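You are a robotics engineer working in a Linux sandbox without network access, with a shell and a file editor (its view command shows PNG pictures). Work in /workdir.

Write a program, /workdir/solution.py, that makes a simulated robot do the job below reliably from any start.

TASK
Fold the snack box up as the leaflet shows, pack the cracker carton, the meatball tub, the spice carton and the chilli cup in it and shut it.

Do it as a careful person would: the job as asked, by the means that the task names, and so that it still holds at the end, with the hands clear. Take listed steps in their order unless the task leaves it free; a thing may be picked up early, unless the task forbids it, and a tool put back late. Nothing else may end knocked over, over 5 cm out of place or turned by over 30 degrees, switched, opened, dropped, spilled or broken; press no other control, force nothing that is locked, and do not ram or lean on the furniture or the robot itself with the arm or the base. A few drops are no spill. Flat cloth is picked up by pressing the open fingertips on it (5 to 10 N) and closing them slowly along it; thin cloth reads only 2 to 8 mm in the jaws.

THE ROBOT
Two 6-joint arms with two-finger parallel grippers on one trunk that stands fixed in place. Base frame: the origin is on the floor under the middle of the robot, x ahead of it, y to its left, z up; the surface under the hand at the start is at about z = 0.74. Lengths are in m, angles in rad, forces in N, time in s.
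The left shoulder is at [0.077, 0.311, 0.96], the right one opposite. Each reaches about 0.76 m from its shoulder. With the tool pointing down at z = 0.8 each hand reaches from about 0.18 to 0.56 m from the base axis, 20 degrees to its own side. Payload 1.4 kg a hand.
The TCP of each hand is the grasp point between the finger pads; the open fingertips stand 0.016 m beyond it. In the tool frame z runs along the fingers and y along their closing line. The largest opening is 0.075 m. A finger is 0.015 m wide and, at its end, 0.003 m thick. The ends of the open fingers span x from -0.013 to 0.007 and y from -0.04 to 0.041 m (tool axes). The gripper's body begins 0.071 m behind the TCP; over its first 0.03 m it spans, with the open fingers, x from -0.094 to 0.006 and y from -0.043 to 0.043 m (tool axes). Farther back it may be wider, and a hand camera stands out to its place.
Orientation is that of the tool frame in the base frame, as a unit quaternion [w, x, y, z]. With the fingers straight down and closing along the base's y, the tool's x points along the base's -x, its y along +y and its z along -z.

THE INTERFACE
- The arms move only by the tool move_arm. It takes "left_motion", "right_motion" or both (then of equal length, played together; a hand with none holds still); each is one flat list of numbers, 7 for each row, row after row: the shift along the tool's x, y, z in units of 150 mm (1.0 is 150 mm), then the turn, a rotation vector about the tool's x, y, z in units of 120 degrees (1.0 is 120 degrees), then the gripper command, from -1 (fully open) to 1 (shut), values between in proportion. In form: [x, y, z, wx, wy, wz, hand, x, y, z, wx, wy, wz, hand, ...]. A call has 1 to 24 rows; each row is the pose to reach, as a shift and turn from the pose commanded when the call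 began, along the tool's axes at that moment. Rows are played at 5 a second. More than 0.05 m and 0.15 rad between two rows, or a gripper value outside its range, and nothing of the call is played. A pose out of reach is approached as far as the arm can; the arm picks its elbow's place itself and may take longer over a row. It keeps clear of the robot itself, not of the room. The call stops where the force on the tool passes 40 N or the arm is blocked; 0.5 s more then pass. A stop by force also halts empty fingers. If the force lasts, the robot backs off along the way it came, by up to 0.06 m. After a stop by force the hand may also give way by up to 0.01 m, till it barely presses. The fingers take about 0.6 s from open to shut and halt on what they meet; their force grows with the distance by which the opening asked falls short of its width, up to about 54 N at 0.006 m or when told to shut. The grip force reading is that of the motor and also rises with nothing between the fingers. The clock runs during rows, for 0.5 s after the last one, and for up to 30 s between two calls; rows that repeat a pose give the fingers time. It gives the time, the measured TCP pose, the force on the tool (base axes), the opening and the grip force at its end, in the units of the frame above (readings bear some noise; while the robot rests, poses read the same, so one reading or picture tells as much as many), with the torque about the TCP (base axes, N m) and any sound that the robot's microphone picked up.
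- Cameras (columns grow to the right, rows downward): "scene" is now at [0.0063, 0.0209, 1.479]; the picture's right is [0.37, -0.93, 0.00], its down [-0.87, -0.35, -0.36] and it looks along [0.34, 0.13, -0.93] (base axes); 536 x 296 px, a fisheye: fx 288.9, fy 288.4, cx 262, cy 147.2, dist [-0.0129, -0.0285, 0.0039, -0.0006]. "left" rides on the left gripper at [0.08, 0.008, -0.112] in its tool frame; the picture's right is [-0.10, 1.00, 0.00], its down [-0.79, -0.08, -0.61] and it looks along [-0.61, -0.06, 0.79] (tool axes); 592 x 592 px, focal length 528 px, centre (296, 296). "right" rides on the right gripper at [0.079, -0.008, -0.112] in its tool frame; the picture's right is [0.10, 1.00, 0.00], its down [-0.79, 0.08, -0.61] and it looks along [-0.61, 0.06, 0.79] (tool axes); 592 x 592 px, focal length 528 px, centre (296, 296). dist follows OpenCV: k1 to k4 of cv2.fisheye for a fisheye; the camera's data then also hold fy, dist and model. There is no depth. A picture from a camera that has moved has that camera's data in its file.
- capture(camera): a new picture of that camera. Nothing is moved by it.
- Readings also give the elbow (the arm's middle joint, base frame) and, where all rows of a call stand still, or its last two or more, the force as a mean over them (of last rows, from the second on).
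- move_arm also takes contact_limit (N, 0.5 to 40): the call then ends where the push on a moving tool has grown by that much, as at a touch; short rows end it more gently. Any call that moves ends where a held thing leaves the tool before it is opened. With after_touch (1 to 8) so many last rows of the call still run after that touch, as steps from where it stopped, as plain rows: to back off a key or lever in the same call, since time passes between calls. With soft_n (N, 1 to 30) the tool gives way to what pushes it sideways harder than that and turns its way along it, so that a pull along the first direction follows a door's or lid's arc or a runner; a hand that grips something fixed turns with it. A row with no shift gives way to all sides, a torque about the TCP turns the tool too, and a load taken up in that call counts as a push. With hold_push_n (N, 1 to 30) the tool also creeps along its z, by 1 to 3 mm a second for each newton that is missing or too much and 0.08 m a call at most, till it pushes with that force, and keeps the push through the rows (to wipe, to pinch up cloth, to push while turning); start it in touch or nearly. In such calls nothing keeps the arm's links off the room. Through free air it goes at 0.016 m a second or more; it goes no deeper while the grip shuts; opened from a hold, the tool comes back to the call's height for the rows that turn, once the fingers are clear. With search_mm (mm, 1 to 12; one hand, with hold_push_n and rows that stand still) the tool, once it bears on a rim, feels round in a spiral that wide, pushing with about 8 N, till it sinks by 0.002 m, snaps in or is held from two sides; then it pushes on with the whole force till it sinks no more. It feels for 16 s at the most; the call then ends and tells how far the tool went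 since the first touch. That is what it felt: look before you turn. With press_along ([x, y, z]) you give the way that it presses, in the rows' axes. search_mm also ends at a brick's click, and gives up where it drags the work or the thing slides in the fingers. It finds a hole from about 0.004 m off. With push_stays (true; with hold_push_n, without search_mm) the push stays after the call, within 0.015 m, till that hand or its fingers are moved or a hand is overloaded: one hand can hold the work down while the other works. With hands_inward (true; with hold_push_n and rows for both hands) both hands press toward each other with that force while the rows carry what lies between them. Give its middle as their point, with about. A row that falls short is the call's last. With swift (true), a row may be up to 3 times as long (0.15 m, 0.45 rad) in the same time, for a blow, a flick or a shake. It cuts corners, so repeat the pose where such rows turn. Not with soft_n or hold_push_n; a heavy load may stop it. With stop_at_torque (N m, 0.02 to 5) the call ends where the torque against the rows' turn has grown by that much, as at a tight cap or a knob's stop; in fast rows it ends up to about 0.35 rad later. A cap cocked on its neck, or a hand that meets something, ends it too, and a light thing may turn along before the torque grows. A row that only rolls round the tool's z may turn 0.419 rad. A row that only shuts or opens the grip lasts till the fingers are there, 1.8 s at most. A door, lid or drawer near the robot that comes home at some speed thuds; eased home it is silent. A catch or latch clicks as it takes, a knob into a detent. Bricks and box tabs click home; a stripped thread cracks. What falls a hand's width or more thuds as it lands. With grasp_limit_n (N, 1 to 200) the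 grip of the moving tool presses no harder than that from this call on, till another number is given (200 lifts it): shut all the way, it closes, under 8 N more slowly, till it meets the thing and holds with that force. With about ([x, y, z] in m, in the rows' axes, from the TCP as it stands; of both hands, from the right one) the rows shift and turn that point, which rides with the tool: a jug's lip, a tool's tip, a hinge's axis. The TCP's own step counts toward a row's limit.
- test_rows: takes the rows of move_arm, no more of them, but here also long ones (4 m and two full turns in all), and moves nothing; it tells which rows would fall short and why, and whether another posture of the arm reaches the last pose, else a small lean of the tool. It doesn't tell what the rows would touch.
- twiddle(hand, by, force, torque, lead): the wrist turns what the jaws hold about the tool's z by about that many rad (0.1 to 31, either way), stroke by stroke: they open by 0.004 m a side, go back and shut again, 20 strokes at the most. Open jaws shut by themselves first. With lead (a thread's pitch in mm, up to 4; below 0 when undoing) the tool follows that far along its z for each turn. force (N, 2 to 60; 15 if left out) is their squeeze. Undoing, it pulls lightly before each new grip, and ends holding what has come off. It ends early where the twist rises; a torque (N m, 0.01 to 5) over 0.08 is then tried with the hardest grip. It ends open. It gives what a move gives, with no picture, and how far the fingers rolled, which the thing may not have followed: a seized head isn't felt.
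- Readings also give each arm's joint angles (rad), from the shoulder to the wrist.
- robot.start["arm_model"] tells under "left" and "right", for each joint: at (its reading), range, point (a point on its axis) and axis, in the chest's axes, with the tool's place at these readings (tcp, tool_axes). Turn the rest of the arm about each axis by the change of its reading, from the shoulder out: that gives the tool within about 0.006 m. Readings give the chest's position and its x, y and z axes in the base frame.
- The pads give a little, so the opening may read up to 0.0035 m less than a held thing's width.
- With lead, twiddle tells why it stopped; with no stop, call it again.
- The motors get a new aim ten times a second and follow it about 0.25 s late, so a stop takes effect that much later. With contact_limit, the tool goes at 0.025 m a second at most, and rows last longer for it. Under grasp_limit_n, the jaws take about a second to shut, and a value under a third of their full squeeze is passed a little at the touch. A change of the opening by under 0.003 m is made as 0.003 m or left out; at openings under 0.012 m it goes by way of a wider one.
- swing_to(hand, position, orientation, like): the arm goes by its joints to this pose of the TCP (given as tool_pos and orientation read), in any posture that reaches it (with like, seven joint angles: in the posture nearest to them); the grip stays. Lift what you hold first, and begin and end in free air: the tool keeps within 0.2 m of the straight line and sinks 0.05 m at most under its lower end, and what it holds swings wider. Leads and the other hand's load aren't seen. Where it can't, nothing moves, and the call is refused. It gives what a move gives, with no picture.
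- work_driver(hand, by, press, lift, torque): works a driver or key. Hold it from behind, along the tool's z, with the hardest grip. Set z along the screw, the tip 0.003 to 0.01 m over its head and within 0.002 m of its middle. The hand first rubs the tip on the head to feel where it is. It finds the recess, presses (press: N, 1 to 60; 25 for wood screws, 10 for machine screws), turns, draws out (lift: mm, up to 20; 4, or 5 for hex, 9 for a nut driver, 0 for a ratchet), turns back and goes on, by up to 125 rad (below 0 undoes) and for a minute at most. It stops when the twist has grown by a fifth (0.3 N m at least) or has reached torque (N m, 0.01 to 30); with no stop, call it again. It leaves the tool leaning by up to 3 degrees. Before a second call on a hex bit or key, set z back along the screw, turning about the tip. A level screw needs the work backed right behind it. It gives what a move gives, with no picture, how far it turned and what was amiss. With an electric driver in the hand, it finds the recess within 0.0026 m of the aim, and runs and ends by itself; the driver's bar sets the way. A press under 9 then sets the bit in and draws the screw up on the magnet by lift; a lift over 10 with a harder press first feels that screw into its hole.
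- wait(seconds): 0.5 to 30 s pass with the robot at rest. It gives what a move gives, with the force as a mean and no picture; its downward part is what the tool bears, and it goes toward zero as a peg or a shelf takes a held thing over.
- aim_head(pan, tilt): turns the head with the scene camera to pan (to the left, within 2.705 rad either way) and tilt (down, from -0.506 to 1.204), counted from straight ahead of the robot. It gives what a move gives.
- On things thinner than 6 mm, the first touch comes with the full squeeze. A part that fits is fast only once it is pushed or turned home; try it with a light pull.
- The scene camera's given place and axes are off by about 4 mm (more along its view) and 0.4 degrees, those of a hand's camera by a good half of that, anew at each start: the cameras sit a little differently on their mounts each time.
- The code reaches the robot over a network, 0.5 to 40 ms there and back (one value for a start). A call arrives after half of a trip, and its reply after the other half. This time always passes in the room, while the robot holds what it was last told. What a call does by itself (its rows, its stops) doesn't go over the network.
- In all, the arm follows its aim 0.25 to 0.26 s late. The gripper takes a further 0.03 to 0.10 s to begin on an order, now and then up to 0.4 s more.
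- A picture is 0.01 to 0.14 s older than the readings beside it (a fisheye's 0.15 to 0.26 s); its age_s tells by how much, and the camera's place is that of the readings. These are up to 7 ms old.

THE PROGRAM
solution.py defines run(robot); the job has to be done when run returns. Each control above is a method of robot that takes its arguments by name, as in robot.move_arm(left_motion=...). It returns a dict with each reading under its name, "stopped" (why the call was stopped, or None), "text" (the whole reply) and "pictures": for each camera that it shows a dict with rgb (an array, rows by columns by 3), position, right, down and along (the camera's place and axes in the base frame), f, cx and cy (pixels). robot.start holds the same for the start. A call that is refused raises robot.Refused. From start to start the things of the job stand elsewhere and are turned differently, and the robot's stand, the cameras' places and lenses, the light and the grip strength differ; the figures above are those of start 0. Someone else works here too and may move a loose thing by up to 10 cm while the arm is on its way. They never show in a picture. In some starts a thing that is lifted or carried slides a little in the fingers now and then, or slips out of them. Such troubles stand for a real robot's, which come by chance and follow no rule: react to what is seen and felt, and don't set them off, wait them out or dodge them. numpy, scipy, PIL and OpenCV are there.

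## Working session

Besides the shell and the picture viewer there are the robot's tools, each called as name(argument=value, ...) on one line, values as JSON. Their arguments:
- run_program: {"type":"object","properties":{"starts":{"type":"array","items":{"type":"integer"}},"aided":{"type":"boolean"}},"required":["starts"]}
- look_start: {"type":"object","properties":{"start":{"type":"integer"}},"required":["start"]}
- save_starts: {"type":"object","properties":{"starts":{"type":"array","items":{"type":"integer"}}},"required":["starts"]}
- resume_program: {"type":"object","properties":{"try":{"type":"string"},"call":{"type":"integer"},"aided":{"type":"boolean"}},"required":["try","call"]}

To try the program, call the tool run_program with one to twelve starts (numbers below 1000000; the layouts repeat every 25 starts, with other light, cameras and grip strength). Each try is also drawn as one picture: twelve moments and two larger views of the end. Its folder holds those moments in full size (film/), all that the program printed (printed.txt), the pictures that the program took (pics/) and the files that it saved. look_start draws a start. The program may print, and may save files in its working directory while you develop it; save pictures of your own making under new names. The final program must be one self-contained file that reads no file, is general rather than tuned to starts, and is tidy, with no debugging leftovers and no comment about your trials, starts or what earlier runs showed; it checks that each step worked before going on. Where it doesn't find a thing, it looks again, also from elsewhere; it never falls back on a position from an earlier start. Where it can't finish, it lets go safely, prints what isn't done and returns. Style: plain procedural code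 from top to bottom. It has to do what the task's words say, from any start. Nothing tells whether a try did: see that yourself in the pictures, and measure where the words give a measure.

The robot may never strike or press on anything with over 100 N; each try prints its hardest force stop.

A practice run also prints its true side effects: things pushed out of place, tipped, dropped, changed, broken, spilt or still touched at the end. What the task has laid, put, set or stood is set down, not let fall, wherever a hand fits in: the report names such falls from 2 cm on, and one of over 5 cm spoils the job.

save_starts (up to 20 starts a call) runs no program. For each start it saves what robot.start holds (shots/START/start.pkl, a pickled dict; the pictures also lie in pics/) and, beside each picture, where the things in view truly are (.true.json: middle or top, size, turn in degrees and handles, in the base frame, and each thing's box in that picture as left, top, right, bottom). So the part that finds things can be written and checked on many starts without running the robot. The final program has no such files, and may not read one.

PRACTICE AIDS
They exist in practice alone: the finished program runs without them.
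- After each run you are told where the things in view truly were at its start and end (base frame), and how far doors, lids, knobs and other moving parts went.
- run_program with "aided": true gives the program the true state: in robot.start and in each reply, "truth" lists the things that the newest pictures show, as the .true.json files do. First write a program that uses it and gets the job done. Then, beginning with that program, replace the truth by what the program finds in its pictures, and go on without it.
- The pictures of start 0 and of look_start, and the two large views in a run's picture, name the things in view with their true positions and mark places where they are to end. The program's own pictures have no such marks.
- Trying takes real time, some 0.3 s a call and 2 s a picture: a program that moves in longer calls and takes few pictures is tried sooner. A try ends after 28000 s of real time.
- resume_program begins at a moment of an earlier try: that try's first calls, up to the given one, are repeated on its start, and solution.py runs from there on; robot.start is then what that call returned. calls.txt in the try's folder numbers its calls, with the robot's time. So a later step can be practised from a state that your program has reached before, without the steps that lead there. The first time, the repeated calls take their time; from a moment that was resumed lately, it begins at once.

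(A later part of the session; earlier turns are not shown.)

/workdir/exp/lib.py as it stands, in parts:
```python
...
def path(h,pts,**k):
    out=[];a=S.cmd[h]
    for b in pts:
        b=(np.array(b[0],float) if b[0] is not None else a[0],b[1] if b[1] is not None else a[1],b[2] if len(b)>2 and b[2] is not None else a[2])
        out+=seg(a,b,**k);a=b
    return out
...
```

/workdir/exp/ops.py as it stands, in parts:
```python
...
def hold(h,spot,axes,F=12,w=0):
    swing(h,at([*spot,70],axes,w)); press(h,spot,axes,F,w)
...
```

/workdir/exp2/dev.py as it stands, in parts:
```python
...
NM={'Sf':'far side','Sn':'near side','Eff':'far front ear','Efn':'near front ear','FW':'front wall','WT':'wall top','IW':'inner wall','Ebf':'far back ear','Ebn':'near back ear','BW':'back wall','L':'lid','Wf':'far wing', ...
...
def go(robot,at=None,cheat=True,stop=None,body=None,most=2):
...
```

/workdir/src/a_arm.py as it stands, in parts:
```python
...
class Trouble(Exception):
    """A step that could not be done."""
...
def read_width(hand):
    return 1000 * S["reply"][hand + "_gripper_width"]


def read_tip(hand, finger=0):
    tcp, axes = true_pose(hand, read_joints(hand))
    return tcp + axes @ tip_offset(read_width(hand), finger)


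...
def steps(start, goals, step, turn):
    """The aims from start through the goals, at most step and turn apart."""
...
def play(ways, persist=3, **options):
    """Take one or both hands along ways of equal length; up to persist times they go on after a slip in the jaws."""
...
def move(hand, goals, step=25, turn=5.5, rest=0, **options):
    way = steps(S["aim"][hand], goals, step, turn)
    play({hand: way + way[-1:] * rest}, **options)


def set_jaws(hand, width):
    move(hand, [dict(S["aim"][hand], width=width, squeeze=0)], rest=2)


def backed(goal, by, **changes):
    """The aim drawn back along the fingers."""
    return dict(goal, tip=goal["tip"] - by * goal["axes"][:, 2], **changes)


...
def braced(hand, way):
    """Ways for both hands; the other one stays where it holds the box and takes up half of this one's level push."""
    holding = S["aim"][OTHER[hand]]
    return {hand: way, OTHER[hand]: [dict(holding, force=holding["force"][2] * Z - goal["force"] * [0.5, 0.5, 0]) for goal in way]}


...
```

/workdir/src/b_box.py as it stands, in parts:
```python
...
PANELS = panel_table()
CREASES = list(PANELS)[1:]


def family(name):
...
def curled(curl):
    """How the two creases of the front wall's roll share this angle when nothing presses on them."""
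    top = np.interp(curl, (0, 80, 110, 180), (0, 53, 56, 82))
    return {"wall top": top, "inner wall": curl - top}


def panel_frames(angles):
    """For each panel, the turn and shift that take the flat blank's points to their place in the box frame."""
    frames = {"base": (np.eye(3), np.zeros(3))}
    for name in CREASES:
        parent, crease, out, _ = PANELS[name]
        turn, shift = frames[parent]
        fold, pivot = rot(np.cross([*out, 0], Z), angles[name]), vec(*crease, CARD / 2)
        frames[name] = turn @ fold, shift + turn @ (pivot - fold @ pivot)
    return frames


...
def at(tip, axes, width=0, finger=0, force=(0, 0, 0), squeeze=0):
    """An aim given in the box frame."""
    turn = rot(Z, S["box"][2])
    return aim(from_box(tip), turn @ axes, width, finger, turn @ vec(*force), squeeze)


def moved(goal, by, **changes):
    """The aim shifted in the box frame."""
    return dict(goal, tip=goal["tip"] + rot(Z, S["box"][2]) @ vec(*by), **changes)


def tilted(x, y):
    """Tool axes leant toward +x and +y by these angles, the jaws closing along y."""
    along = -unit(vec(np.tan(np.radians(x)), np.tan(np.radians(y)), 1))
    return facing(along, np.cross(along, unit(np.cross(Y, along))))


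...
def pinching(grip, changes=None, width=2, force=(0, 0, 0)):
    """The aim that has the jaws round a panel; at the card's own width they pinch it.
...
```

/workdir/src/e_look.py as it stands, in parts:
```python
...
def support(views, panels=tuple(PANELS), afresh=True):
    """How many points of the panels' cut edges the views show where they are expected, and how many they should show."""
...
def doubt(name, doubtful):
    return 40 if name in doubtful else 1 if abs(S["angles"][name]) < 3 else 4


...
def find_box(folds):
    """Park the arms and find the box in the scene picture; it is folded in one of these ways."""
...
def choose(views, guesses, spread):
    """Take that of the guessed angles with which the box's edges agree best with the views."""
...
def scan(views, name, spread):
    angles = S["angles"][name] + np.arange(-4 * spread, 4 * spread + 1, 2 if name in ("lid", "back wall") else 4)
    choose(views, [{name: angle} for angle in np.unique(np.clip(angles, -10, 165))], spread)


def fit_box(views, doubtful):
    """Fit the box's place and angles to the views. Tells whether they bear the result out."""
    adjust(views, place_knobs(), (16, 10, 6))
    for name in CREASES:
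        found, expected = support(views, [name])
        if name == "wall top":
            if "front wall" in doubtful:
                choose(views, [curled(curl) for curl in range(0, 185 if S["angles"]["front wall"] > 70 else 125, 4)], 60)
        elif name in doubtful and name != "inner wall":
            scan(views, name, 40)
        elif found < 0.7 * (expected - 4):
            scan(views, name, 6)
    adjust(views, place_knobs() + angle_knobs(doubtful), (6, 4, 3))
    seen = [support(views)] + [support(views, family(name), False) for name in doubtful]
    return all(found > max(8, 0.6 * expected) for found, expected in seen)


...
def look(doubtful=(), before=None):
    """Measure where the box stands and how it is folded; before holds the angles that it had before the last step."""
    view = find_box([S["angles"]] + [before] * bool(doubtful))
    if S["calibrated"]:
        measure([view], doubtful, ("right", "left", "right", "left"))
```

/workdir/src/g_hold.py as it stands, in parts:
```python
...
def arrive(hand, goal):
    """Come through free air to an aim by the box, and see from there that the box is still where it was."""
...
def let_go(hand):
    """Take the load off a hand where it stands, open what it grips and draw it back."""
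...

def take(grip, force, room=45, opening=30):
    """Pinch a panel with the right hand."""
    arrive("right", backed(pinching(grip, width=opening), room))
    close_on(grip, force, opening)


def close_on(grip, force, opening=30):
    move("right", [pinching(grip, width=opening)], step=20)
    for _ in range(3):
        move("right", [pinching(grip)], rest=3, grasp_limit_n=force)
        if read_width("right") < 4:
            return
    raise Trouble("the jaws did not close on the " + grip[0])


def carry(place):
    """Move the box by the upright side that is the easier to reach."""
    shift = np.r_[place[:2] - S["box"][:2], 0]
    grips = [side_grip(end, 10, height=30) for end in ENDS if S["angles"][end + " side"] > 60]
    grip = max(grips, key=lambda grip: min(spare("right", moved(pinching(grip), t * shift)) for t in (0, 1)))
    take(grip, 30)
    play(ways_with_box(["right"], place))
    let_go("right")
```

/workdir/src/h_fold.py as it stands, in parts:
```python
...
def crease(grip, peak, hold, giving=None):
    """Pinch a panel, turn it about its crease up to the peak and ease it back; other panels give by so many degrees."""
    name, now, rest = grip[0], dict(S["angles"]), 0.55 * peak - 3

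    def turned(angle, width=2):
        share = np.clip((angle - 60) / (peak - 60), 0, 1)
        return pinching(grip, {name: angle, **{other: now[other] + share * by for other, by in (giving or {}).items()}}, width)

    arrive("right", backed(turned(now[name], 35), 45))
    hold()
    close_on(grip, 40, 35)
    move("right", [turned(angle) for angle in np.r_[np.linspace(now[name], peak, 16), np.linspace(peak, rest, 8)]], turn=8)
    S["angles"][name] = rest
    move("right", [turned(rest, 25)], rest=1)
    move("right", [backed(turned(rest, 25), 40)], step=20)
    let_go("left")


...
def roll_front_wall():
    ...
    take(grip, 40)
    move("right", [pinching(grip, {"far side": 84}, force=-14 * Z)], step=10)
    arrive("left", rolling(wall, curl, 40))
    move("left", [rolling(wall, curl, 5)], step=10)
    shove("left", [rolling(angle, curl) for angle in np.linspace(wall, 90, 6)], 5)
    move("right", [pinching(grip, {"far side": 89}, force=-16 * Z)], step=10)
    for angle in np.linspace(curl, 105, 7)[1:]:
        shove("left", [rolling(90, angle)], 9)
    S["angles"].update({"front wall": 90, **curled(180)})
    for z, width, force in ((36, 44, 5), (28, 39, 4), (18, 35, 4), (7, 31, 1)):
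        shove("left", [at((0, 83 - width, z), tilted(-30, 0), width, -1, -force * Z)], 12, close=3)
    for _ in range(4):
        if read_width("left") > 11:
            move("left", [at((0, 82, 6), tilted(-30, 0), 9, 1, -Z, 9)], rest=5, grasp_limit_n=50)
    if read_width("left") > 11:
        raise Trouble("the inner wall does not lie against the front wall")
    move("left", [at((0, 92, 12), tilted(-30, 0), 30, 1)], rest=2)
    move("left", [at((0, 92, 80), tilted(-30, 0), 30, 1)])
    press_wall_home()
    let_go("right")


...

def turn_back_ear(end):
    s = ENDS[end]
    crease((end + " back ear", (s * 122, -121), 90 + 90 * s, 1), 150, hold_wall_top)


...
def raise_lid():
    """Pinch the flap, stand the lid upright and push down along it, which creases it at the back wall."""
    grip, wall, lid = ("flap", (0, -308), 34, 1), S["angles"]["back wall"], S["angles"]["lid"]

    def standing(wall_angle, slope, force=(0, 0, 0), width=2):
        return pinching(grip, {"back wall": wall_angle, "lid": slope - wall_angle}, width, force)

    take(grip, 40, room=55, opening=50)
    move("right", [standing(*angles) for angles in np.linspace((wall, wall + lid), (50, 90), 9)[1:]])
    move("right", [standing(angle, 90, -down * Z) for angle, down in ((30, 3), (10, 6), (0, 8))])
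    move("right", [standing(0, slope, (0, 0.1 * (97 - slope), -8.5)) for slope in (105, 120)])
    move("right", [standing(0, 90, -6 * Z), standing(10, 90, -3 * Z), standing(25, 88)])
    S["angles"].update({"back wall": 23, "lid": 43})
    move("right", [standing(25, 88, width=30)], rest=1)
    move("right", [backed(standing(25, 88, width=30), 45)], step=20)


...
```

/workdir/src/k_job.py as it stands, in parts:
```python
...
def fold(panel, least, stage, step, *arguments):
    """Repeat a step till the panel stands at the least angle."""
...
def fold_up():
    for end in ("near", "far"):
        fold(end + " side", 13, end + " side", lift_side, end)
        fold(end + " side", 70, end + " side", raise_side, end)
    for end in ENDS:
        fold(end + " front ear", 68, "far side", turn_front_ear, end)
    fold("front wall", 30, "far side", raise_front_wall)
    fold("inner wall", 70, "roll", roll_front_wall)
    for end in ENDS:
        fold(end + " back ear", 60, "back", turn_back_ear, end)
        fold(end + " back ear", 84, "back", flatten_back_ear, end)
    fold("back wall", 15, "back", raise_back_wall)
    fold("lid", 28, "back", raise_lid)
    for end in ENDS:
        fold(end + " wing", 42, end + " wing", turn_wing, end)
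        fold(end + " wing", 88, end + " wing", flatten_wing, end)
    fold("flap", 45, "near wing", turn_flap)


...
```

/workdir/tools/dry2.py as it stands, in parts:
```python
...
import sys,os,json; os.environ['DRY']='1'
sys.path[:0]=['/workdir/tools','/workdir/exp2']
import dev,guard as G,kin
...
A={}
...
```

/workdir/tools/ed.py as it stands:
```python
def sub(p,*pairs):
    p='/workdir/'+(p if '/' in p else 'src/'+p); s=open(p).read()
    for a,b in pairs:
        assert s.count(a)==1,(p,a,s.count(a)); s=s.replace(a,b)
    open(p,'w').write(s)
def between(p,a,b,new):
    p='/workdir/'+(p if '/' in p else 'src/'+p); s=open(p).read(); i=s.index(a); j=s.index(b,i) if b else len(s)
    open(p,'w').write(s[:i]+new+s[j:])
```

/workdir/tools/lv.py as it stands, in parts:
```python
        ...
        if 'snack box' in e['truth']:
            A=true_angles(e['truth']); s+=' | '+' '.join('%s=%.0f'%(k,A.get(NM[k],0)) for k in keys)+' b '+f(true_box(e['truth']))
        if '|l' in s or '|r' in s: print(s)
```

```bash
cd /workdir && cat exp/i8.py | head -30; for r in 071 073 074; do echo == $r; cut -c1-170 runs/${r}_start4/log.txt | tail -22; done
```

```text
import sys; sys.path.insert(0,'/workdir/exp')
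from i4 import *
def fine(): print('   ',{k:v for k,v in true_angles().items() if k in('FW','WT','IW')})
def run(robot):
    start(robot,('071',261))
    try:
        R=tilted(-30,0,90)
        move(l,[at([0,78,75],R,30)],rest=1); move(l,[at([0,78,20],R,30)]); move(l,[at([0,78,20],R,15)],rest=1); cap('left'); rep(l); mark('around')
        for N in(7,12,18,25):
            move(l,[at([0,78,20],R,9,0,(0,0,-2),9)],rest=5,grasp_limit_n=N); rep(l,N); fine()
        for F in(5,10):
            move(l,[at([0,78,20],R,9,0,(0,0,-F),9)],rest=1); rep(l,F); fine()
        move(l,[at([0,78,20],R,9,0,(0,0,-2),9)],rest=1)
        for N in(12,6,2):
            move(l,[at([0,78,20],R,9,0,(0,0,-2),9)],rest=3,grasp_limit_n=N); rep(l,N); fine()
        move(l,[at([0,78,20],R,20)],rest=2); rep(l); fine()
        cap('left'); move(l,[at([0,78,75],R,30)]); truth('scene'); mark('pressed')
    except Exception as e: print('FAIL',e)
    finally: finish()
== 071
252 over l tip [-0.4 77.7 54. ] F [ 0.2 -0.2 -0.3] w 0.0 11.9 | Sn=88 Sf=89 Efn=90? Eff=90? Ebn=-1 FW=90 WT=70 IW=108 Wf=1 box 359 -232 0 y0 t0
253 2 l tip [-0.9 77.6 52.6] F [ 0.2 -0.1 -2.2] w 0.0 11.8 | Sn=88 Sf=89 Efn=90? Eff=90? Ebn=-1 FW=90 WT=70 IW=108 Wf=1 box 359 -232 0 y0 t0
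254 5 l tip [-0.6 78.  52.2] F [ 0.2 -0.1 -5. ] w 0.0 12.0 | Sn=88 Sf=89 Efn=90? Eff=90? Ebn=-1 FW=90 WT=70 IW=108 Wf=1 box 359 -232 0 y0 t0
255 8 l tip [-2.8 77.3 50.8] F [ 0.3 -0.  -8. ] w 0.0 12.0 | Sn=88 Sf=89 Efn=90? Eff=90? Ebn=-1 FW=90 WT=70 IW=108 Wf=1 box 359 -232 0 y0 t0
256 12 l tip [-1.9 78.9 50.1] F [  0.6  -0.3 -12.2] w 0.0 11.8 | Sn=88 Sf=89 Efn=90? Eff=90? Ebn=-1 FW=90 WT=70 IW=108 Wf=1 box 359 -232 0 y0 t0
257 16 l tip [-4.  79.2 49.5] F [  0.2   0.2 -15.4] w 0.0 12.1 | Sn=88 Sf=89 Efn=90? Eff=90? Ebn=-1 FW=90 WT=70 IW=108 Wf=1 box 359 -232 0 y0 t0
Sn=88 Sf=89 Efn=90? Eff=90? Ebn=-1 FW=90 WT=70 IW=108 Wf=1 box 359 -232 0 y0 t0
MARK 261 pressed t=362
MARK 261 end t=362
== 073
266 7 l tip [-2.8 79.1 17.7] F [-0.2  0.3 -1. ] w 9.2 6.2 | Sn=88 Sf=88 Efn=90 Eff=90? Ebn=-1 FW=90 WT=72 IW=108 Wf=1 box 358 -230 1 y0 t0
    {'FW': 89.9, 'WT': 72.1, 'IW': 108.1}
267 12 l tip [-1.4 80.4 17. ] F [-0.3  0.1 -1. ] w 9.2 9.9 | Sn=88 Sf=88 Efn=90 Eff=90? Ebn=-1 FW=90 WT=72 IW=108 Wf=1 box 358 -230 1 y0 t0
    {'FW': 89.9, 'WT': 72.3, 'IW': 107.9}
268 18 l tip [-2.4 80.5 18. ] F [ 0.4 -0.3 -2. ] w 9.0 14.9 | Sn=88 Sf=88 Efn=90 Eff=90? Ebn=-1 FW=90 WT=72 IW=108 Wf=1 box 358 -230 1 y0 t0
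    {'FW': 89.9, 'WT': 72.5, 'IW': 107.7}
269 25 l tip [-1.  80.8 17.3] F [-0.  -0.  -1.3] w 8.9 24.6 | Sn=88 Sf=88 Efn=90 Eff=90? Ebn=-1 FW=90 WT=72 IW=108 Wf=1 box 358 -230 1 y-1 t0
    {'FW': 89.9, 'WT': 72.5, 'IW': 107.7}
270 5 l tip [-3.7 79.4 16.5] F [-0.2  0.3 -3.9] w 8.9 24.5 | Sn=88 Sf=88 Efn=90 Eff=90? Ebn=-1 FW=90 WT=72 IW=108 Wf=1 box 358 -230 1 y-1 t0
    {'FW': 89.9, 'WT': 72.5, 'IW': 107.7}
271 10 l tip [-3.4 80.8 15.3] F [ 0.   0.2 -8.9] w 8.9 24.8 | Sn=88 Sf=88 Efn=90 Eff=90? Ebn=-1 FW=90 WT=73 IW=108 Wf=1 box 358 -230 1 y-1 t0
    {'FW': 89.9, 'WT': 72.6, 'IW': 107.6}
273 12 l tip [-1.3 80.3 17.6] F [-0.1  0.1 -1.2] w 9.2 12.0 | Sn=88 Sf=88 Efn=90 Eff=90? Ebn=-1 FW=90 WT=73 IW=108 Wf=1 box 358 -230 0 y0 t0
    {'FW': 89.9, 'WT': 72.7, 'IW': 107.5}
274 6 l tip [-1.6 79.6 17.6] F [ 0.  -0.  -1.6] w 9.3 6.0 | Sn=88 Sf=88 Efn=90 Eff=90? Ebn=-1 FW=90 WT=73 IW=107 Wf=1 box 358 -230 1 y0 t0
    {'FW': 89.9, 'WT': 72.8, 'IW': 107.4}
275 2 l tip [-1.4 79.7 17.6] F [-0.1  0.1 -1.3] w 9.3 5.8 | Sn=88 Sf=88 Efn=90 Eff=90? Ebn=-1 FW=90 WT=73 IW=107 Wf=1 box 358 -230 1 y0 t0
    {'FW': 89.9, 'WT': 72.8, 'IW': 107.4}
276  l tip [ 1.3 75.6 21.4] F [-0.1  0.2 -0.3] w 20.3 0.0 | Sn=88 Sf=88 Efn=90 Eff=90? Ebn=-1 FW=90 WT=73 IW=106 Wf=1 box 358 -230 1 y0 t0
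    {'FW': 89.7, 'WT': 73.1, 'IW': 105.7}
MARK 279 pressed t=384
MARK 279 end t=384
== 074
282 over l tip [ 0.8 75.3 55.5] F [-0.6  0.4  0.8] w 0.0 39.9 | Sn=88 Sf=88 Efn=90? Eff=90? Ebn=-1 FW=90 WT=73 IW=106 Wf=1 box 358 -230 1 y0 t0
283 2 l tip [-0.4 74.7 55.2] F [ 0.1 -0.3 -2.7] w 0.0 39.8 | Sn=88 Sf=88 Efn=90? Eff=90? Ebn=-1 FW=90 WT=75 IW=104 Wf=1 box 358 -230 1 y0 t0
    {'FW': 89.7, 'WT': 74.6, 'IW': 104.3}
  >> 284 heard: click, click
284 5 l tip [-0.9 75.  53.5] F [ 0.5 -0.3 -5.8] w 0.0 39.7 | Sn=89 Sf=89 Efn=90? Eff=90? Ebn=-1 FW=90 WT=80 IW=99 Wf=1 box 358 -230 1 y0 t0
    {'FW': 89.5, 'WT': 80.5, 'IW': 98.6}
285 8 l tip [-0.8 75.7 52.5] F [ 0.2 -0.1 -8.3] w 0.0 40.2 | Sn=89 Sf=89 Efn=90? Eff=90? Ebn=-1 FW=90 WT=80 IW=99 Wf=1 box 358 -230 1 y0 t0
    {'FW': 89.5, 'WT': 80.5, 'IW': 98.6}
286 12 l tip [-1.7 75.8 51.5] F [  0.4  -0.2 -12.4] w 0.0 39.3 | Sn=89 Sf=89 Efn=90? Eff=90? Ebn=-1 FW=90 WT=80 IW=99 Wf=1 box 358 -230 1 y0 t0
    {'FW': 89.5, 'WT': 80.5, 'IW': 98.6}
287 16 l tip [-4.5 76.  50.9] F [  0.5   0.  -16. ] w 0.0 40.4 | Sn=89 Sf=89 Efn=90? Eff=90? Ebn=-1 FW=90 WT=81 IW=98 Wf=1 box 358 -230 1 y0 t0
    {'FW': 89.5, 'WT': 80.9, 'IW': 98.2}
288 20 l tip [-2.4 77.3 50.4] F [  0.4   0.1 -17.1] w 0.0 40.3 | Sn=89 Sf=89 Efn=90? Eff=90? Ebn=-1 FW=90 WT=81 IW=98 Wf=1 box 358 -230 1 y0 t0
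    {'FW': 89.5, 'WT': 80.9, 'IW': 98.2}
    {'FW': 89.5, 'WT': 80.9, 'IW': 98.1}
MARK 292 pressed t=394
MARK 292 end t=394
```

```bash
cd /workdir && python3 tools/lv.py 094 4 506 543 BW,L,LF r; cat exp/j3.py | head -40; cut -c1-170 runs/078_start4/log.txt | tail -22
```

```text
507 217>set_jaws: |r -148 -33 210 (1 -0 -1) F -0.6 -0.3 2.4 w33.8 g0 | BW=-0 L=0 LF=0 b 374 -217 -1
508 217>swing:109 |r 99 -9 77 (0 -0 2) F 0.0 -0.2 -0.3 w24.8 g0 | BW=-0 L=0 LF=0 b 374 -217 -1
510 217>close_on: |r 91 -44 22 (-3 1 -6) F -0.3 0.6 2.6 w24.8 g0 | BW=-0 L=0 LF=0 b 374 -217 -1
511 217>close_on: |r 93 -44 28 (-1 1 1) F 0.4 -0.4 -1.2 w2.1 g52 | BW=-0 L=-0 LF=0 b 375 -217 -1
512 223>raise_bac |r 93 -93 43 w2.1 g52 | BW=72 L=0 LF=0 b 374 -273 -2
513 223>raise_bac |r 93 -80 44 (-1 2 -2) F -0.4 -1.2 -3.7 w2.1 g52 | BW=56 L=-0 LF=0 b 375 -253 -3
514 224>raise_bac |r 94 -45 29 (0 -0 1) F -0.0 -0.1 0.1 w2.1 g52 | BW=29 L=-0 LF=0 b 377 -218 -1
515 226>let_go:63 |r 95 -45 29 (0 0 0) F 0.0 -0.1 0.1 w22.1 g0 | BW=28 L=-1 LF=0 b 377 -219 -2
516 226>let_go:64 |r 96 -31 72 (-0 -1 -1) F 0.1 0.2 -0.1 w22.1 g0 | BW=28 L=-1 LF=0 b 377 -219 -2
524 236>set_jaws: |r -123 -21 186 (4 2 1) F -0.1 -0.8 -2.0 w49.9 g0 | BW=28 L=-1 LF=0 b 377 -219 -2
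525 236>swing:109 |r -40 -295 166 w49.9 g0 | BW=28 L=-1 LF=0 b 377 -219 -2
526 236>swing:109 |r -47 -308 116 (-2 2 -3) F -0.9 -0.1 1.0 w49.9 g0 | BW=28 L=-1 LF=0 b 377 -219 -2
528 236>close_on: |r -0 -282 102 (-0 1 -3) F -1.4 -0.0 0.6 w49.9 g0 | BW=28 L=-1 LF=0 b 377 -219 -2
529 236>close_on: |r 1 -284 105 (1 -1 -0) F -1.3 0.5 0.1 w2.1 g52 | BW=28 L=-1 LF=-0 b 377 -219 -2
530 237>raise_lid |r 2 -116 222 (2 -3 6) F 2.8 0.2 -2.3 w2.1 g52 | BW=70 L=10 LF=9 b 380 -209 -2
531 238>raise_lid |r -18 -132 151 (-18 -1 -28) F -7.4 1.1 1.6 w2.1 g52 | BW=23 L=41 LF=42 b 353 -116 -3
532 239>raise_lid |r -27 -60 124 (-27 -18 -31) F -1.5 0.5 -0.3 w2.1 g52 | BW=23 L=31 LF=90 b 353 -38 -5
533 240>raise_lid |r -1 -131 199 (-1 1 -1) F 1.5 -0.4 -0.9 w1.9 g51 | BW=33 L=20 LF=31 b 367 -142 -1
534 242>raise_lid |r 1 -133 199 (1 -1 -1) F -2.6 0.2 1.7 w30.0 g0 | BW=32 L=21 LF=34 b 369 -142 0
535 243>raise_lid |r -37 -132 225 (0 1 1) F -0.0 0.0 -0.0 w30.0 g0 | BW=32 L=21 LF=34 b 369 -142 0
import sys; sys.path.insert(0,'/workdir/exp')
from j2 import *
def lid_up(psi=56,top=120):
    ax=facing(heading(90-psi),Z); A=S['angles']; b0,l0=A['back wall'],A['lid']; d=ax[:2,2]
    G=lambda b,a,w=2,sq=4,o=0,F=(0,0,0):pinching('flap',vec(0,-308)-o*d,ax,{'back wall':b,'lid':a-b},w,sq,F)
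    swing(h,G(b0,b0+l0,50,0,55)); move(h,[G(b0,b0+l0,50,0,40),G(b0,b0+l0,50,0)],step=20)
    move(h,[G(b0,b0+l0)],rest=3,grasp_limit_n=40); rep(h,'pinch')
    move(h,[G(b0+(50-b0)*t,b0+l0+(90-b0-l0)*t) for t in np.linspace(0,1,9)[1:]]); rep(h,'upright')
    move(h,[G(30,90,F=(0,0,-3)),G(10,90,F=(0,0,-6)),G(0,90,F=(0,0,-8))]); rep(h,'down'); cap('scene')
    for a in(105,top):
        move(h,[G(0,a,F=(0,-0.1*(a-97),-8.5))]); cap('scene'); rep(h,a)
    move(h,[G(0,90,F=(0,0,-6)),G(10,90,F=(0,0,-3)),G(25,88)]); rep(h,'back')
    move(h,[G(25,88,30,0),G(25,88,30,0),G(25,88,30,0,45)],step=20); truth('scene'); print('rest',angles()); mark('lid')
def run(robot):
    start(robot,('076',360))
    try: lid_up()
    except Exception as e: print('FAIL',e)
    finally: finish()
364 pinch r tip [   0.5 -278.9  117.5] F [ 0.6  0.5 -0.2] w 2.1 50.6 | Sn=89 Sf=89 Efn=90? Eff=90? Ebn=90 Ebf=82 FW=90? WT=77 IW=102? BW=27 L=5 Wf=1 box 366 -230 1 y5 t0
365 upright r tip [   0.1 -114.8  220.8] F [ 4.1 -0.2 -3. ] w 2.1 49.7 | Sn=89 Sf=88 Efn=90? Eff=90? Ebn=90 Ebf=87 FW=90? WT=77 IW=102? BW=64 L=18 LF=9 Wf=1 box 369 -217 
366 down r tip [  -4.6 -133.8  170.3] F [-1.9  1.2 -5.4] w 2.1 50.0 | Sn=89 Sf=88 Efn=90? Eff=90? Ebn=90 Ebf=80 FW=90? WT=77 IW=102? BW=24 L=73 LF=17 Wf=1 box 361 -196 36
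369 105 r tip [ -5.9 -93.7 172.6] F [  7.4  -1.1 -13.2] w 2.1 49.5 | Sn=89 Sf=88 Efn=90? Eff=90? Ebn=90 Ebf=80 FW=90? WT=77 IW=102? BW=24 L=83 LF=23 Wf=1 box 364 -191 34 
371 120 r tip [ -2.3 -58.  166.9] F [  8.9  -2.5 -15.9] w 2.2 51.7 | Sn=89 Sf=88? Efn=90? Eff=90? Ebn=90 Ebf=80 FW=90 WT=77 IW=102? BW=24 L=94 LF=32 Wf=1 box 366 -191 34 
372 back r tip [  -1.5 -131.   195.7] F [-0.7 -0.5  0.6] w 2.1 50.2 | Sn=89 Sf=88 Efn=90? Eff=90? Ebn=90 Ebf=80 FW=90? WT=77 IW=102? BW=25 L=46 LF=16 Wf=1 box 354 -186 4 
rest Sn=89 Sf=88 Efn=90? Eff=90? Ebn=90 Ebf=81 FW=90? WT=77 IW=102? BW=26 L=43 LF=13 Wf=1 box 355 -186 0 y6 t0
MARK 374 lid t=542
MARK 374 end t=542
```

```bash
cd /workdir && cat > tmp/e1.py <<'EOF'
import sys; sys.path.insert(0,'/workdir/tools')
from ed import *
between('h_fold.py','    move("left", [at((0, 92, 12), tilted(-30, 0), 30, 1)], rest=2)','def turn_back_ear','''    move("left", [at((0, 90, 12), tilted(-30, 0), 26, 1)], rest=2)
    seat_tabs()
    let_go("right")


def seat_tabs():
    """Stroke the rolled wall down between the fingers and press on its top, till both tabs have clicked into their slots."""
    def astride(z, width, down=0):
        return at((0, 78, z), tilted(-30, 0), width, 0, -down * Z, 9 * (width == 9))

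    heard = S["clicks"]
    for force in (12, 16, 20, 20):
        move("left", [astride(38, 26)], rest=1)
        move("left", [astride(38, 9)], rest=7, grasp_limit_n=6)
        move("left", [astride(30, 9, 16)], step=5, rest=2)
        move("left", [dict(astride(0, 9), tip=read_tip("left"))], step=10)
        move("left", [dict(S["aim"]["left"], width=26, squeeze=0)], rest=2)
        move("left", [astride(75, 26)])
        set_jaws("left", 0)
        goal = at((0, 75, 53), tilted(-20, 10))
        move("left", [moved(goal, 15 * Z)])
        move("left", [goal, dict(goal, force=-force * Z)], step=5, rest=2)
        let_go("left")
        if S["clicks"] >= heard + 2:
            return
        move("left", [astride(75, 26)], rest=1)
    raise Trouble("the tabs did not click into their slots")


''')
sub('h_fold.py',('''    S["angles"].update({"front wall": 90, **curled(180)})''','''    S["angles"].update(ROLLED)'''),
('''    take(grip, 40, room=55, opening=50)
''','''    take(grip, 40, room=55, opening=50, hold=hold_wall_top)
'''),
('''    move("right", [standing(angle, 90, -down * Z) for angle, down in ((30, 3), (10, 6), (0, 8))])
    move("right", [standing(0, slope, (0, 0.1 * (97 - slope), -8.5)) for slope in (105, 120)])
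    move("right", [standing(0, 90, -6 * Z), standing(10, 90, -3 * Z), standing(25, 88)])
''','''    move("right", [standing(angle, slope, -down * Z) for angle, slope, down in (
        (30, 90, 1), (15, 90, 3), (5, 90, 4), (5, 102, 4), (5, 90, 3), (15, 90, 1), (40, 90, 0), (27, 80, 0))])
'''),
('''    move("right", [standing(25, 88, width=30)], rest=1)
    move("right", [backed(standing(25, 88, width=30), 45)], step=20)
''','''    move("right", [standing(27, 80, width=30)], rest=1)
    move("right", [backed(standing(27, 80, width=30), 45)], step=20)
    let_go("left")
'''))
sub('g_hold.py',('''def take(grip, force, room=45, opening=30):
    """Pinch a panel with the right hand."""
    arrive("right", backed(pinching(grip, width=opening), room))
''','''def take(grip, force, room=45, opening=30, hold=None):
    """Pinch a panel with the right hand; first the left one takes hold of the box, if it is to."""
    arrive("right", backed(pinching(grip, width=opening), room))
    if hold:
        hold()
'''))
sub('h_fold.py',('''    arrive("right", backed(turned(now[name], 35), 45))
    hold()
    close_on(grip, 40, 35)
''','''    take(grip, 40, opening=35, hold=hold)
'''))
between('g_hold.py','def close_on','def carry','')
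sub('g_hold.py',('''    close_on(grip, force, opening)
''','''    move("right", [pinching(grip, width=opening)], step=20)
    for _ in range(3):
        move("right", [pinching(grip)], rest=3, grasp_limit_n=force)
        if read_width("right") < 4:
            return
    raise Trouble("the jaws did not close on the " + grip[0])
'''))
sub('b_box.py',('''CREASES = list(PANELS)[1:]
''','''CREASES = list(PANELS)[1:]
ROLLED = {"front wall": 90, "wall top": 81, "inner wall": 98}
'''),('''    top = np.interp(curl, (0, 80, 110, 180), (0, 53, 56, 82))
''','''    top = np.interp(curl, (0, 80), (0, 54))
'''),('''def panel_frames(''','''def is_rolled():
    return S["angles"]["inner wall"] > 90


def panel_frames('''))
sub('e_look.py',('''    return 40 if name in doubtful else 1 if abs(S["angles"][name]) < 3 else 4
''','''    if name in ROLLED and is_rolled():
        return 0.3
    return 40 if name in doubtful else 1 if abs(S["angles"][name]) < 3 else 4
'''),
('''        found, expected = support(views, [name])
        if name == "wall top":
            if "front wall" in doubtful:
                choose(views, [curled(curl) for curl in range(0, 185 if S["angles"]["front wall"] > 70 else 125, 4)], 60)
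        elif name in doubtful and name != "inner wall":
            scan(views, name, 40)
''','''        found, expected = support(views, ROLLED if name in ROLLED else [name])
        if name in ROLLED:
            if name == "front wall" and (set(ROLLED) & set(doubtful) or found < 0.7 * (expected - 4)):
                loose = [(wall, 0) for wall in range(0, 64, 4)] + [(wall, curl) for wall in (45, 52) for curl in range(6, 124, 6)]
                choose(views, [ROLLED] + [{"front wall": wall, **curled(curl)} for wall, curl in loose], 150)
        elif name in doubtful:
            scan(views, name, 40)
'''),
('''    view = find_box([S["angles"]] + [before] * bool(doubtful))
''','''    sprung = {**S["angles"], "front wall": 50, **curled(100)}
    view = find_box([S["angles"]] + [before] * bool(doubtful) + [sprung] * (is_rolled() and "inner wall" in doubtful))
'''))
sub('k_job.py',('fold("inner wall", 70,','fold("inner wall", 90,'))
sub('/workdir/tools/lv.py'.replace('/workdir/',''),("'%s=%.0f'%(k,A.get(NM[k],0))","('%s=%.1f' if k in('WT','IW') else '%s=%.0f')%(k,A.get(NM[k],0))"))
EOF
python3 tmp/e1.py; grep -n "curled" src/*.py | cut -c1-150; cat > solution.py <<'EOF'
import sys; sys.path.insert(0,'/workdir/exp2')
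import dev
def run(robot): dev.go(robot,at=('092_start4',360),most=1,stop='turn_back_ear')
EOF
cat tools/dry2.py | head -40
```

```text
src/b_box.py:54:def curled(curl):
src/e_look.py:153:                choose(views, [ROLLED] + [{"front wall": wall, **curled(curl)} for wall, curl in loose], 150)
src/e_look.py:178:    sprung = {**S["angles"], "front wall": 50, **curled(100)}
src/h_fold.py:152:    S["angles"].update({"front wall": 48, **curled(15)})
"""kinematic dry run of the src program over the saved layouts, with the guard model"""
import sys,os,json; os.environ['DRY']='1'
sys.path[:0]=['/workdir/tools','/workdir/exp2']
import dev,guard as G,kin
from dev import *
g=vars(dev); os.makedirs('/workdir/tmp/dry',exist_ok=True); os.chdir('/workdir/tmp/dry')
W={}
def warn(kind,val):
    k=(where().split('>',1)[-1] if where().startswith('bring') else where(),kind); W[k]=min(W.get(k,1e9),val)
def quat(R): q=Rotation.from_matrix(R).as_quat(); return [q[3],*q[:3]]
def settle(h,goal):
    tcp,ax=links(h,joints_for(h,goal))[3:]; S['reply'].update({h+'_tool_pos':tcp/1000,h+'_orientation':quat(ax),h+'_gripper_width':goal['width']/1000,h+'_grasp_force':0})
def play(ways,*a,**k):
    P={h:commands(h,w) for h,w in ways.items()}; tree=KDTree(np.vstack(list(S['things'].values()))) if S['things'] else None; free='swing' in where()
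    for i in range(len(next(iter(ways.values())))):
        for h in ways: S['sent'][h],S['aim'][h]=P[h][i],ways[h][i]
        c={h:(S['sent'][h][0]/1000,S['sent'][h][1],max(0,S['aim'][h]['width']-S['aim'][h]['squeeze'])/1000) for h in HANDS}
        for h in ways:
            q=joints_at(h,*S['sent'][h]); m=min((q-JOINT_LOW).min(),(JOINT_HIGH-q).min(),(q[2]-0.3)/2)
            if m<0.03: warn(h+' limit j%d'%(1+np.argmin(np.minimum(q-JOINT_LOW,JOINT_HIGH-q)-[0,0,.27,0,0,0])),np.degrees(m)); continue
            try:
                b=G.bodygap(h,*c[h])
                if b<12: warn(h+' body',b)
            except TypeError: warn(h+' ik',0)
            if tree and not free:
                m,r=arm_balls(h,joints_for(h,ways[h][i]),ways[h][i]['width'],true=True); d=(tree.query(m)[0]-r).min()
                if d<5: warn(h+' things',d)
        try:
            a_=G.armgap(c['left'],c['right'])
            if a_<12: warn('arms',a_)
        except TypeError: pass
    for h in ways: settle(h,ways[h][-1])
class R:
    class Refused(Exception): pass
    def __init__(s,st): s.start=st
    def __getattr__(s,a): return lambda **k:{'text':''}
def arrive(h,goal):
    set_jaws(h,goal['width']); swing(h,goal)
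def look(*a): park()
def survey():
```

resume_program(try="092_start4", call=360, aided=true)

```text
start 4: the program ran to its end; ended at 914 s after 94 calls; force stops 0; side effects: none; picture: runs/095_start4/film.png
truly, at the start (base frame, m): snack box middle [0.392, -0.187, 0.741], turned -180.0 degrees; cracker carton middle [0.344, 0.103, 0.761], turned 144.0 degrees; snack box inside top [0.392, -0.189, 0.743], turned -180.0 degrees; meatball tub middle [0.513, 0.233, 0.762], turned 144.0 degrees; spice carton middle [0.437, 0.128, 0.76], turned 144.0 degrees; chilli cup middle [0.414, 0.225, 0.761], turned 144.0 degrees; snack box right front ear middle [0.275, -0.08, 0.741], turned to -0.0 degrees (shut 90.0, open 0.0); snack box right side middle [0.275, -0.187, 0.741], turned to 0.0 degrees (shut 90.0, open 0.0); goods board middle [0.426, 0.173, 0.746], turned 144.0 degrees; snack box front wall middle [0.391, -0.081, 0.741], turned to -0.0 degrees (shut 90.0, open 0.0); snack box wall top middle [0.391, -0.053, 0.741], turned to -0.0 degrees (shut 90.0, open 0.0); snack box inner wall middle [0.391, -0.025, 0.741], turned to -0.0 degrees (shut 90.0, open 0.0); snack box right back ear middle [0.276, -0.293, 0.741], turned to 0.0 degrees (shut 90.0, open 0.0); snack box back wall middle [0.392, -0.293, 0.741], turned to -0.0 degrees (shut 90.0, open 0.0); snack box left front ear middle [0.507, -0.079, 0.741], turned to -0.0 degrees (shut 90.0, open 0.0); snack box left side middle [0.508, -0.186, 0.741], turned to 0.0 degrees (shut 90.0, open 0.0)
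truly, at the end (base frame, m): snack box middle [0.377, -0.204, 0.742], turned 180.0 degrees; cracker carton middle [0.344, 0.103, 0.761], turned 144.0 degrees; snack box inside top [0.377, -0.206, 0.743], turned 180.0 degrees; meatball tub middle [0.513, 0.233, 0.762], turned 144.0 degrees; spice carton middle [0.437, 0.128, 0.76], turned 144.0 degrees; chilli cup middle [0.414, 0.225, 0.761], turned 144.0 degrees; snack box right side middle [0.284, -0.204, 0.766], turned to 84.8 degrees (shut 90.0, open 0.0); snack box inner wall middle [0.378, -0.116, 0.792], turned to 60.6 degrees (shut 90.0, open 0.0); snack box wall top middle [0.378, -0.092, 0.783], turned to 53.2 degrees (shut 90.0, open 0.0); snack box right back ear middle [0.282, -0.309, 0.766], turned to -2.1 degrees (shut 90.0, open 0.0); snack box front wall middle [0.378, -0.107, 0.761], turned to 50.4 degrees (shut 90.0, open 0.0); snack box back wall middle [0.377, -0.31, 0.741], turned to -0.0 degrees (shut 90.0, open 0.0); snack box left side middle [0.471, -0.205, 0.766], turned to 84.8 degrees (shut 90.0, open 0.0); snack box left back ear middle [0.471, -0.311, 0.766], turned to -0.4 degrees (shut 90.0, open 0.0); snack box right lid wing middle [0.27, -0.414, 0.742], turned to 0.1 degrees (shut 90.0, open 0.0); snack box lid middle [0.376, -0.411, 0.741], turned to -0.0 degrees (shut 90.0, open 0.0)
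truly, parts that move: snack box right front ear turns from 90 (shut) to 0 (open) degrees: -0 at the start, -0 to 83 on the way, 83 at the end; snack box right side turns from 90 (shut) to 0 (open) degrees: 0 at the start, 0 to 91.6 on the way, 84.8 at the end; snack box front wall turns from 90 (shut) to 0 (open) degrees: -0 at the start, -0 to 90.6 on the way, 50.4 at the end; snack box wall top turns from 90 (shut) to 0 (open) degrees: -0 at the start, -0 to 97.8 on the way, 53.2 at the end; snack box inner wall turns from 90 (shut) to 0 (open) degrees: -0 at the start, -0 to 110.8 on the way, 60.6 at the end; snack box right back ear turns from 90 (shut) to 0 (open) degrees: 0 at the start, -2.1 to 0 on the way, -2.1 at the end; snack box back wall turns from 90 (shut) to 0 (open) degrees: -0 at the start, -0 to 0.3 on the way, -0 at the end; snack box left front ear turns from 90 (shut) to 0 (open) degrees: -0 at the start, -0 to 83 on the way, 83 at the end
```

```bash
cd /workdir; cat runs/095_start4/log.txt | cut -c1-200; python3 tools/lv.py 095 4 388 435 FW,WT,IW l
```

```text
# 360 roll_front_wall 
  >> 386 roll_front_wall:179>shove:346 stopped in row 1 (left hand): the held thing left the tool; the commanded pose is now the measured one
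Trying again: the tabs did not click into their slots
454 t=914 Sf=85 Sn=85 Eff=83 Efn=83 FW=50 WT=53 IW=61 Ebn=-2 box 377 -204 y0 z1 t0 | off [ 1.  -0.3  0.1] {'Efn': -10, 'WT': 5, 'IW': -5} 23s
FAIL dev: too many tries of ('roll_front_wall', '()') 
END 454 t=914 real 291s Sf=85 Sn=85 Eff=83 Efn=83 FW=50 WT=53 IW=61 Ebn=-2 box 377 -204 y0 z1 t0
389 179>shove:346 |l 1 48 18 (1 -0 -0) F -0.2 0.3 -3.6 w33.4 g2 | FW=90 WT=97.8 IW=48.1 b 375 -204 0
390 179>shove:346 |l 3 51 15 (3 -1 8) F 1.0 -0.9 -3.5 w30.7 g2 | FW=90 WT=97.6 IW=52.9 b 375 -204 0
391 179>shove:346 |l 2 50 15 (2 -2 8) F 1.1 -0.8 -5.3 w30.7 g2 | FW=90 WT=97.6 IW=53.4 b 375 -204 0
392 179>shove:346 |l 0 50 6 (0 -2 -1) F -0.4 0.8 -3.1 w30.7 g2 | FW=90 WT=97.2 IW=55.9 b 375 -204 0
393 182>roll_fron |l 1 80 8 (1 -2 2) F 0.4 -0.2 -1.9 w8.4 g52 | FW=90 WT=70.1 IW=110.0 b 375 -204 0
394 185>roll_fron |l -1 92 8 (-1 2 -4) F -0.3 -0.1 0.7 w26.4 g0 | FW=90 WT=69.7 IW=108.5 b 375 -204 0
395 186>seat_tabs |l -1 79 35 (-1 1 -3) F 0.1 -0.1 0.3 w26.4 g0 | FW=90 WT=69.8 IW=108.4 b 375 -204 0
396 186>seat_tabs |l 1 76 37 (1 -2 -1) F -0.6 0.4 0.6 w8.9 g20 | FW=90 WT=68.9 IW=110.8 b 375 -204 0
397 186>seat_tabs |l -3 77 32 (-3 -1 2) F 1.1 -0.3 -15.2 w8.9 g20 | FW=90 WT=69.3 IW=110.7 b 375 -204 0
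398 186>seat_tabs |l -1 75 37 (2 -2 5) F 0.4 -0.2 -1.2 w8.9 g20 | FW=90 WT=69.4 IW=110.6 b 375 -204 0
399 186>seat_tabs |l -1 73 35 (2 -5 2) F -0.5 0.6 0.1 w26.0 g0 | FW=88 WT=67.8 IW=83.8 b 375 -204 0
400 186>seat_tabs |l -4 80 70 (-4 2 -5) F 0.4 -0.2 0.5 w25.8 g0 | FW=53 WT=53.9 IW=61.2 b 375 -204 0
402 186>seat_tabs |l -1 75 66 (-1 -0 -2) F -0.2 0.2 0.7 w0.0 g14 | FW=52 WT=53.9 IW=61.1 b 375 -204 0
403 186>seat_tabs |l -4 73 52 (-4 -2 -1) F 0.5 0.6 -11.5 w0.0 g14 | FW=53 WT=54.6 IW=66.2 b 375 -204 0
404 186>let_go:60 |l -3 70 56 (1 -4 4) F 0.5 -0.2 -1.4 w0.0 g14 | FW=54 WT=54.6 IW=66.2 b 375 -204 0
405 186>let_go:64 |l -11 78 98 (1 1 -2) F 0.1 -0.2 -0.1 w0.0 g14 | FW=51 WT=54.3 IW=61.7 b 375 -204 0
406 186>seat_tabs |l -1 80 74 (-1 2 -1) F 0.2 -0.1 0.3 w26.0 g0 | FW=51 WT=54.3 IW=61.7 b 375 -204 0
407 186>seat_tabs |l 2 70 55 (2 -8 17) F 2.2 -1.0 -5.1 w26.0 g0 | FW=58 WT=54.7 IW=65.3 b 375 -204 0
408 186>seat_tabs |l 3 76 55 (3 -2 17) F 2.0 -1.5 -5.2 w0.0 g17 | FW=67 WT=57.1 IW=61.5 b 375 -204 0
409 186>seat_tabs |l -0 76 51 (-0 -2 21) F 3.4 -2.0 -18.4 w0.0 g17 | FW=67 WT=57.9 IW=61.5 b 375 -204 0
410 186>seat_tabs |l 2 74 60 (2 -1 9) F 0.4 -0.4 -2.0 w0.0 g17 | FW=53 WT=54.4 IW=61.2 b 375 -204 0
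411 186>seat_tabs |l 1 74 58 (1 -1 8) F 0.9 -0.7 -2.5 w26.0 g0 | FW=61 WT=54.3 IW=60.9 b 375 -204 0
412 186>seat_tabs |l -1 78 72 (-1 0 -3) F 0.2 -0.1 -0.0 w26.0 g0 | FW=52 WT=54.0 IW=60.8 b 375 -204 0
414 186>seat_tabs |l -1 75 67 (-1 0 -1) F 0.0 -0.0 0.1 w0.0 g30 | FW=52 WT=54.0 IW=60.8 b 375 -204 0
415 186>seat_tabs |l -4 74 51 (-4 -1 -2) F 0.5 0.6 -13.1 w0.0 g30 | FW=53 WT=54.9 IW=66.1 b 375 -204 0
416 186>let_go:60 |l -2 71 56 (2 -3 5) F -0.1 0.1 -0.7 w0.0 g31 | FW=53 WT=54.9 IW=65.9 b 375 -204 0
417 186>let_go:64 |l -13 80 98 (0 2 -2) F -0.2 0.2 0.8 w0.0 g30 | FW=51 WT=54.3 IW=61.7 b 375 -204 0
418 186>seat_tabs |l -1 81 74 (-1 3 -1) F -0.2 -0.1 0.4 w25.6 g0 | FW=51 WT=54.3 IW=61.7 b 375 -204 0
419 186>seat_tabs |l 1 70 55 (1 -8 17) F 2.2 -0.6 -4.5 w25.6 g1 | FW=59 WT=54.7 IW=65.1 b 375 -204 0
420 186>seat_tabs |l 2 77 55 (2 -1 17) F 1.8 -1.5 -4.9 w0.0 g24 | FW=65 WT=56.4 IW=62.2 b 375 -204 0
421 186>seat_tabs |l -1 76 51 (-1 -2 21) F 3.1 -1.8 -18.1 w0.0 g24 | FW=65 WT=58.9 IW=60.1 b 375 -204 0
422 186>seat_tabs |l 1 78 59 (2 1 8) F 0.3 -0.8 -2.0 w0.0 g24 | FW=54 WT=55.6 IW=60.5 b 375 -204 0
423 186>seat_tabs |l 2 75 58 (2 -1 7) F 0.2 -0.4 -1.7 w26.0 g0 | FW=61 WT=54.9 IW=60.3 b 375 -204 0
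424 186>seat_tabs |l -3 81 69 (-3 3 -6) F 0.4 -0.6 0.2 w26.0 g0 | FW=52 WT=54.3 IW=60.3 b 375 -204 0
426 186>seat_tabs |l -0 75 67 (-0 0 -1) F -0.1 -0.0 0.1 w0.0 g10 | FW=52 WT=54.2 IW=60.3 b 375 -204 0
427 186>seat_tabs |l -4 75 51 (-4 0 -2) F 0.8 0.1 -13.9 w0.0 g10 | FW=53 WT=55.0 IW=65.8 b 375 -204 0
428 186>let_go:60 |l -2 72 56 (2 -3 4) F 0.2 -0.2 -1.2 w0.0 g10 | FW=54 WT=55.0 IW=65.8 b 375 -204 0
429 186>let_go:64 |l -12 81 98 (1 2 -2) F -0.3 -0.1 0.5 w0.0 g11 | FW=51 WT=54.3 IW=61.7 b 375 -204 0
430 186>seat_tabs |l -1 81 73 (-1 3 -2) F -0.5 0.2 1.2 w26.2 g0 | FW=51 WT=54.3 IW=61.7 b 375 -204 0
431 186>seat_tabs |l 2 71 55 (2 -7 17) F 1.9 -0.7 -4.4 w26.2 g0 | FW=59 WT=54.7 IW=64.9 b 375 -204 0
432 186>seat_tabs |l 3 77 55 (3 -1 17) F 1.9 -1.6 -5.1 w0.0 g11 | FW=66 WT=56.6 IW=61.3 b 375 -204 0
433 186>seat_tabs |l -0 77 51 (-0 -1 21) F 3.2 -2.0 -18.2 w0.0 g11 | FW=65 WT=62.5 IW=55.4 b 375 -204 0
434 186>seat_tabs |l 1 78 59 (1 0 8) F 1.1 -1.1 -3.0 w0.0 g11 | FW=57 WT=58.3 IW=56.0 b 375 -204 0
435 186>seat_tabs |l 1 79 57 (1 1 6) F 0.6 -1.0 -2.2 w26.0 g0 | FW=65 WT=58.4 IW=56.9 b 375 -204 0
```

```bash
cd /workdir && cat > tmp/e1.py <<'EOF'
import sys; sys.path.insert(0,'/workdir/tools')
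from ed import *
between('h_fold.py','''    for _ in range(4):
        if read_width("left") > 11:''','def turn_back_ear','''    seat_tabs()


def seat_tabs():
    """Shut the jaws on the rolled wall, draw its inner half down and press on its top till both tabs click into their slots."""
    axes, heard = tilted(-30, 0), S["clicks"]
    for _ in range(4):
        if read_width("left") > 11:
            move("left", [at((0, 82, 7), axes, 9, 1, -Z, 9)], rest=5, grasp_limit_n=50)
    if read_width("left") > 11:
        raise Trouble("the inner wall does not lie against the front wall")
    move("left", [S["aim"]["left"]], rest=3, grasp_limit_n=6)
    for width, squeeze in ((9, 9), (13, 0), (17, 0)):
        play(braced("left", [at((0, 73, 10), axes, width, -1, (0, 5, -5), squeeze)] * 2))
    play(braced("left", steps(S["aim"]["left"], [at((0, 66, 10), axes, 24, -1)], 3, 5)))
    move("left", [at((0, 78, 75), axes, 24)])
    set_jaws("left", 0)
    goal = at((0, 75, 53), tilted(-20, 10))
    move("left", [moved(goal, 15 * Z)])
    for force in (8, 14, 22):
        if force == 8 or S["clicks"] < heard + 2:
            move("left", [goal, dict(goal, force=-force * Z)][force > 8:], step=5, rest=2)
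    S["seated"] = S["clicks"] >= heard + 2
    let_go("left")
    let_go("right")


''')
EOF
python3 tmp/e1.py
```

```text
(no output)
```

resume_program(try="092_start4", call=360, aided=true)

```text
start 4: the program ran to its end; ended at 865 s after 56 calls; force stops 0; side effects: none; picture: runs/096_start4/film.png
truly, at the start (base frame, m): snack box middle [0.392, -0.187, 0.741], turned -180.0 degrees; cracker carton middle [0.344, 0.103, 0.761], turned 144.0 degrees; snack box inside top [0.392, -0.189, 0.743], turned -180.0 degrees; meatball tub middle [0.513, 0.233, 0.762], turned 144.0 degrees; spice carton middle [0.437, 0.128, 0.76], turned 144.0 degrees; chilli cup middle [0.414, 0.225, 0.761], turned 144.0 degrees; snack box right front ear middle [0.275, -0.08, 0.741], turned to -0.0 degrees (shut 90.0, open 0.0); snack box right side middle [0.275, -0.187, 0.741], turned to 0.0 degrees (shut 90.0, open 0.0); goods board middle [0.426, 0.173, 0.746], turned 144.0 degrees; snack box front wall middle [0.391, -0.081, 0.741], turned to -0.0 degrees (shut 90.0, open 0.0); snack box wall top middle [0.391, -0.053, 0.741], turned to -0.0 degrees (shut 90.0, open 0.0); snack box inner wall middle [0.391, -0.025, 0.741], turned to -0.0 degrees (shut 90.0, open 0.0); snack box right back ear middle [0.276, -0.293, 0.741], turned to 0.0 degrees (shut 90.0, open 0.0); snack box back wall middle [0.392, -0.293, 0.741], turned to -0.0 degrees (shut 90.0, open 0.0); snack box left front ear middle [0.507, -0.079, 0.741], turned to -0.0 degrees (shut 90.0, open 0.0); snack box left side middle [0.508, -0.186, 0.741], turned to 0.0 degrees (shut 90.0, open 0.0)
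truly, at the end (base frame, m): snack box middle [0.374, -0.203, 0.742], turned 179.0 degrees; snack box inside top [0.374, -0.205, 0.743], turned 179.0 degrees; meatball tub middle [0.513, 0.233, 0.762], turned 144.0 degrees; spice carton middle [0.437, 0.128, 0.76], turned 144.0 degrees; chilli cup middle [0.414, 0.225, 0.761], turned 144.0 degrees; snack box wall top middle [0.375, -0.125, 0.791], turned to 80.6 degrees (shut 90.0, open 0.0); snack box front wall middle [0.375, -0.121, 0.766], turned to 89.5 degrees (shut 90.0, open 0.0); snack box inner wall middle [0.375, -0.128, 0.767], turned to 98.5 degrees (shut 90.0, open 0.0); snack box right side middle [0.282, -0.202, 0.766], turned to 88.7 degrees (shut 90.0, open 0.0); snack box left side middle [0.466, -0.204, 0.766], turned to 89.4 degrees (shut 90.0, open 0.0); goods board middle [0.426, 0.173, 0.746], turned 144.0 degrees; snack box right back ear middle [0.28, -0.308, 0.766], turned to -2.1 degrees (shut 90.0, open 0.0); snack box back wall middle [0.373, -0.309, 0.742], turned to -0.0 degrees (shut 90.0, open 0.0); snack box left back ear middle [0.465, -0.31, 0.766], turned to -0.5 degrees (shut 90.0, open 0.0); snack box lid middle [0.372, -0.41, 0.741], turned to 0.0 degrees (shut 90.0, open 0.0); snack box right lid wing middle [0.266, -0.413, 0.742], turned to 0.0 degrees (shut 90.0, open 0.0)
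truly, parts that move: snack box right front ear turns from 90 (shut) to 0 (open) degrees: -0 at the start, -0 to 75.2 on the way, 75.2 at the end; snack box right side turns from 90 (shut) to 0 (open) degrees: 0 at the start, 0 to 91.6 on the way, 88.7 at the end; snack box front wall turns from 90 (shut) to 0 (open) degrees: -0 at the start, -0 to 90.6 on the way, 89.5 at the end; snack box wall top turns from 90 (shut) to 0 (open) degrees: -0 at the start, -0 to 97.6 on the way, 80.6 at the end; snack box inner wall turns from 90 (shut) to 0 (open) degrees: -0 at the start, -0 to 109.4 on the way, 98.5 at the end; snack box right back ear turns from 90 (shut) to 0 (open) degrees: 0 at the start, -2.1 to 0 on the way, -2.1 at the end; snack box back wall turns from 90 (shut) to 0 (open) degrees: -0 at the start, -0 to 0.3 on the way, -0 at the end; snack box left front ear turns from 90 (shut) to 0 (open) degrees: -0 at the start, -0 to 77.2 on the way, 77.2 at the end
```

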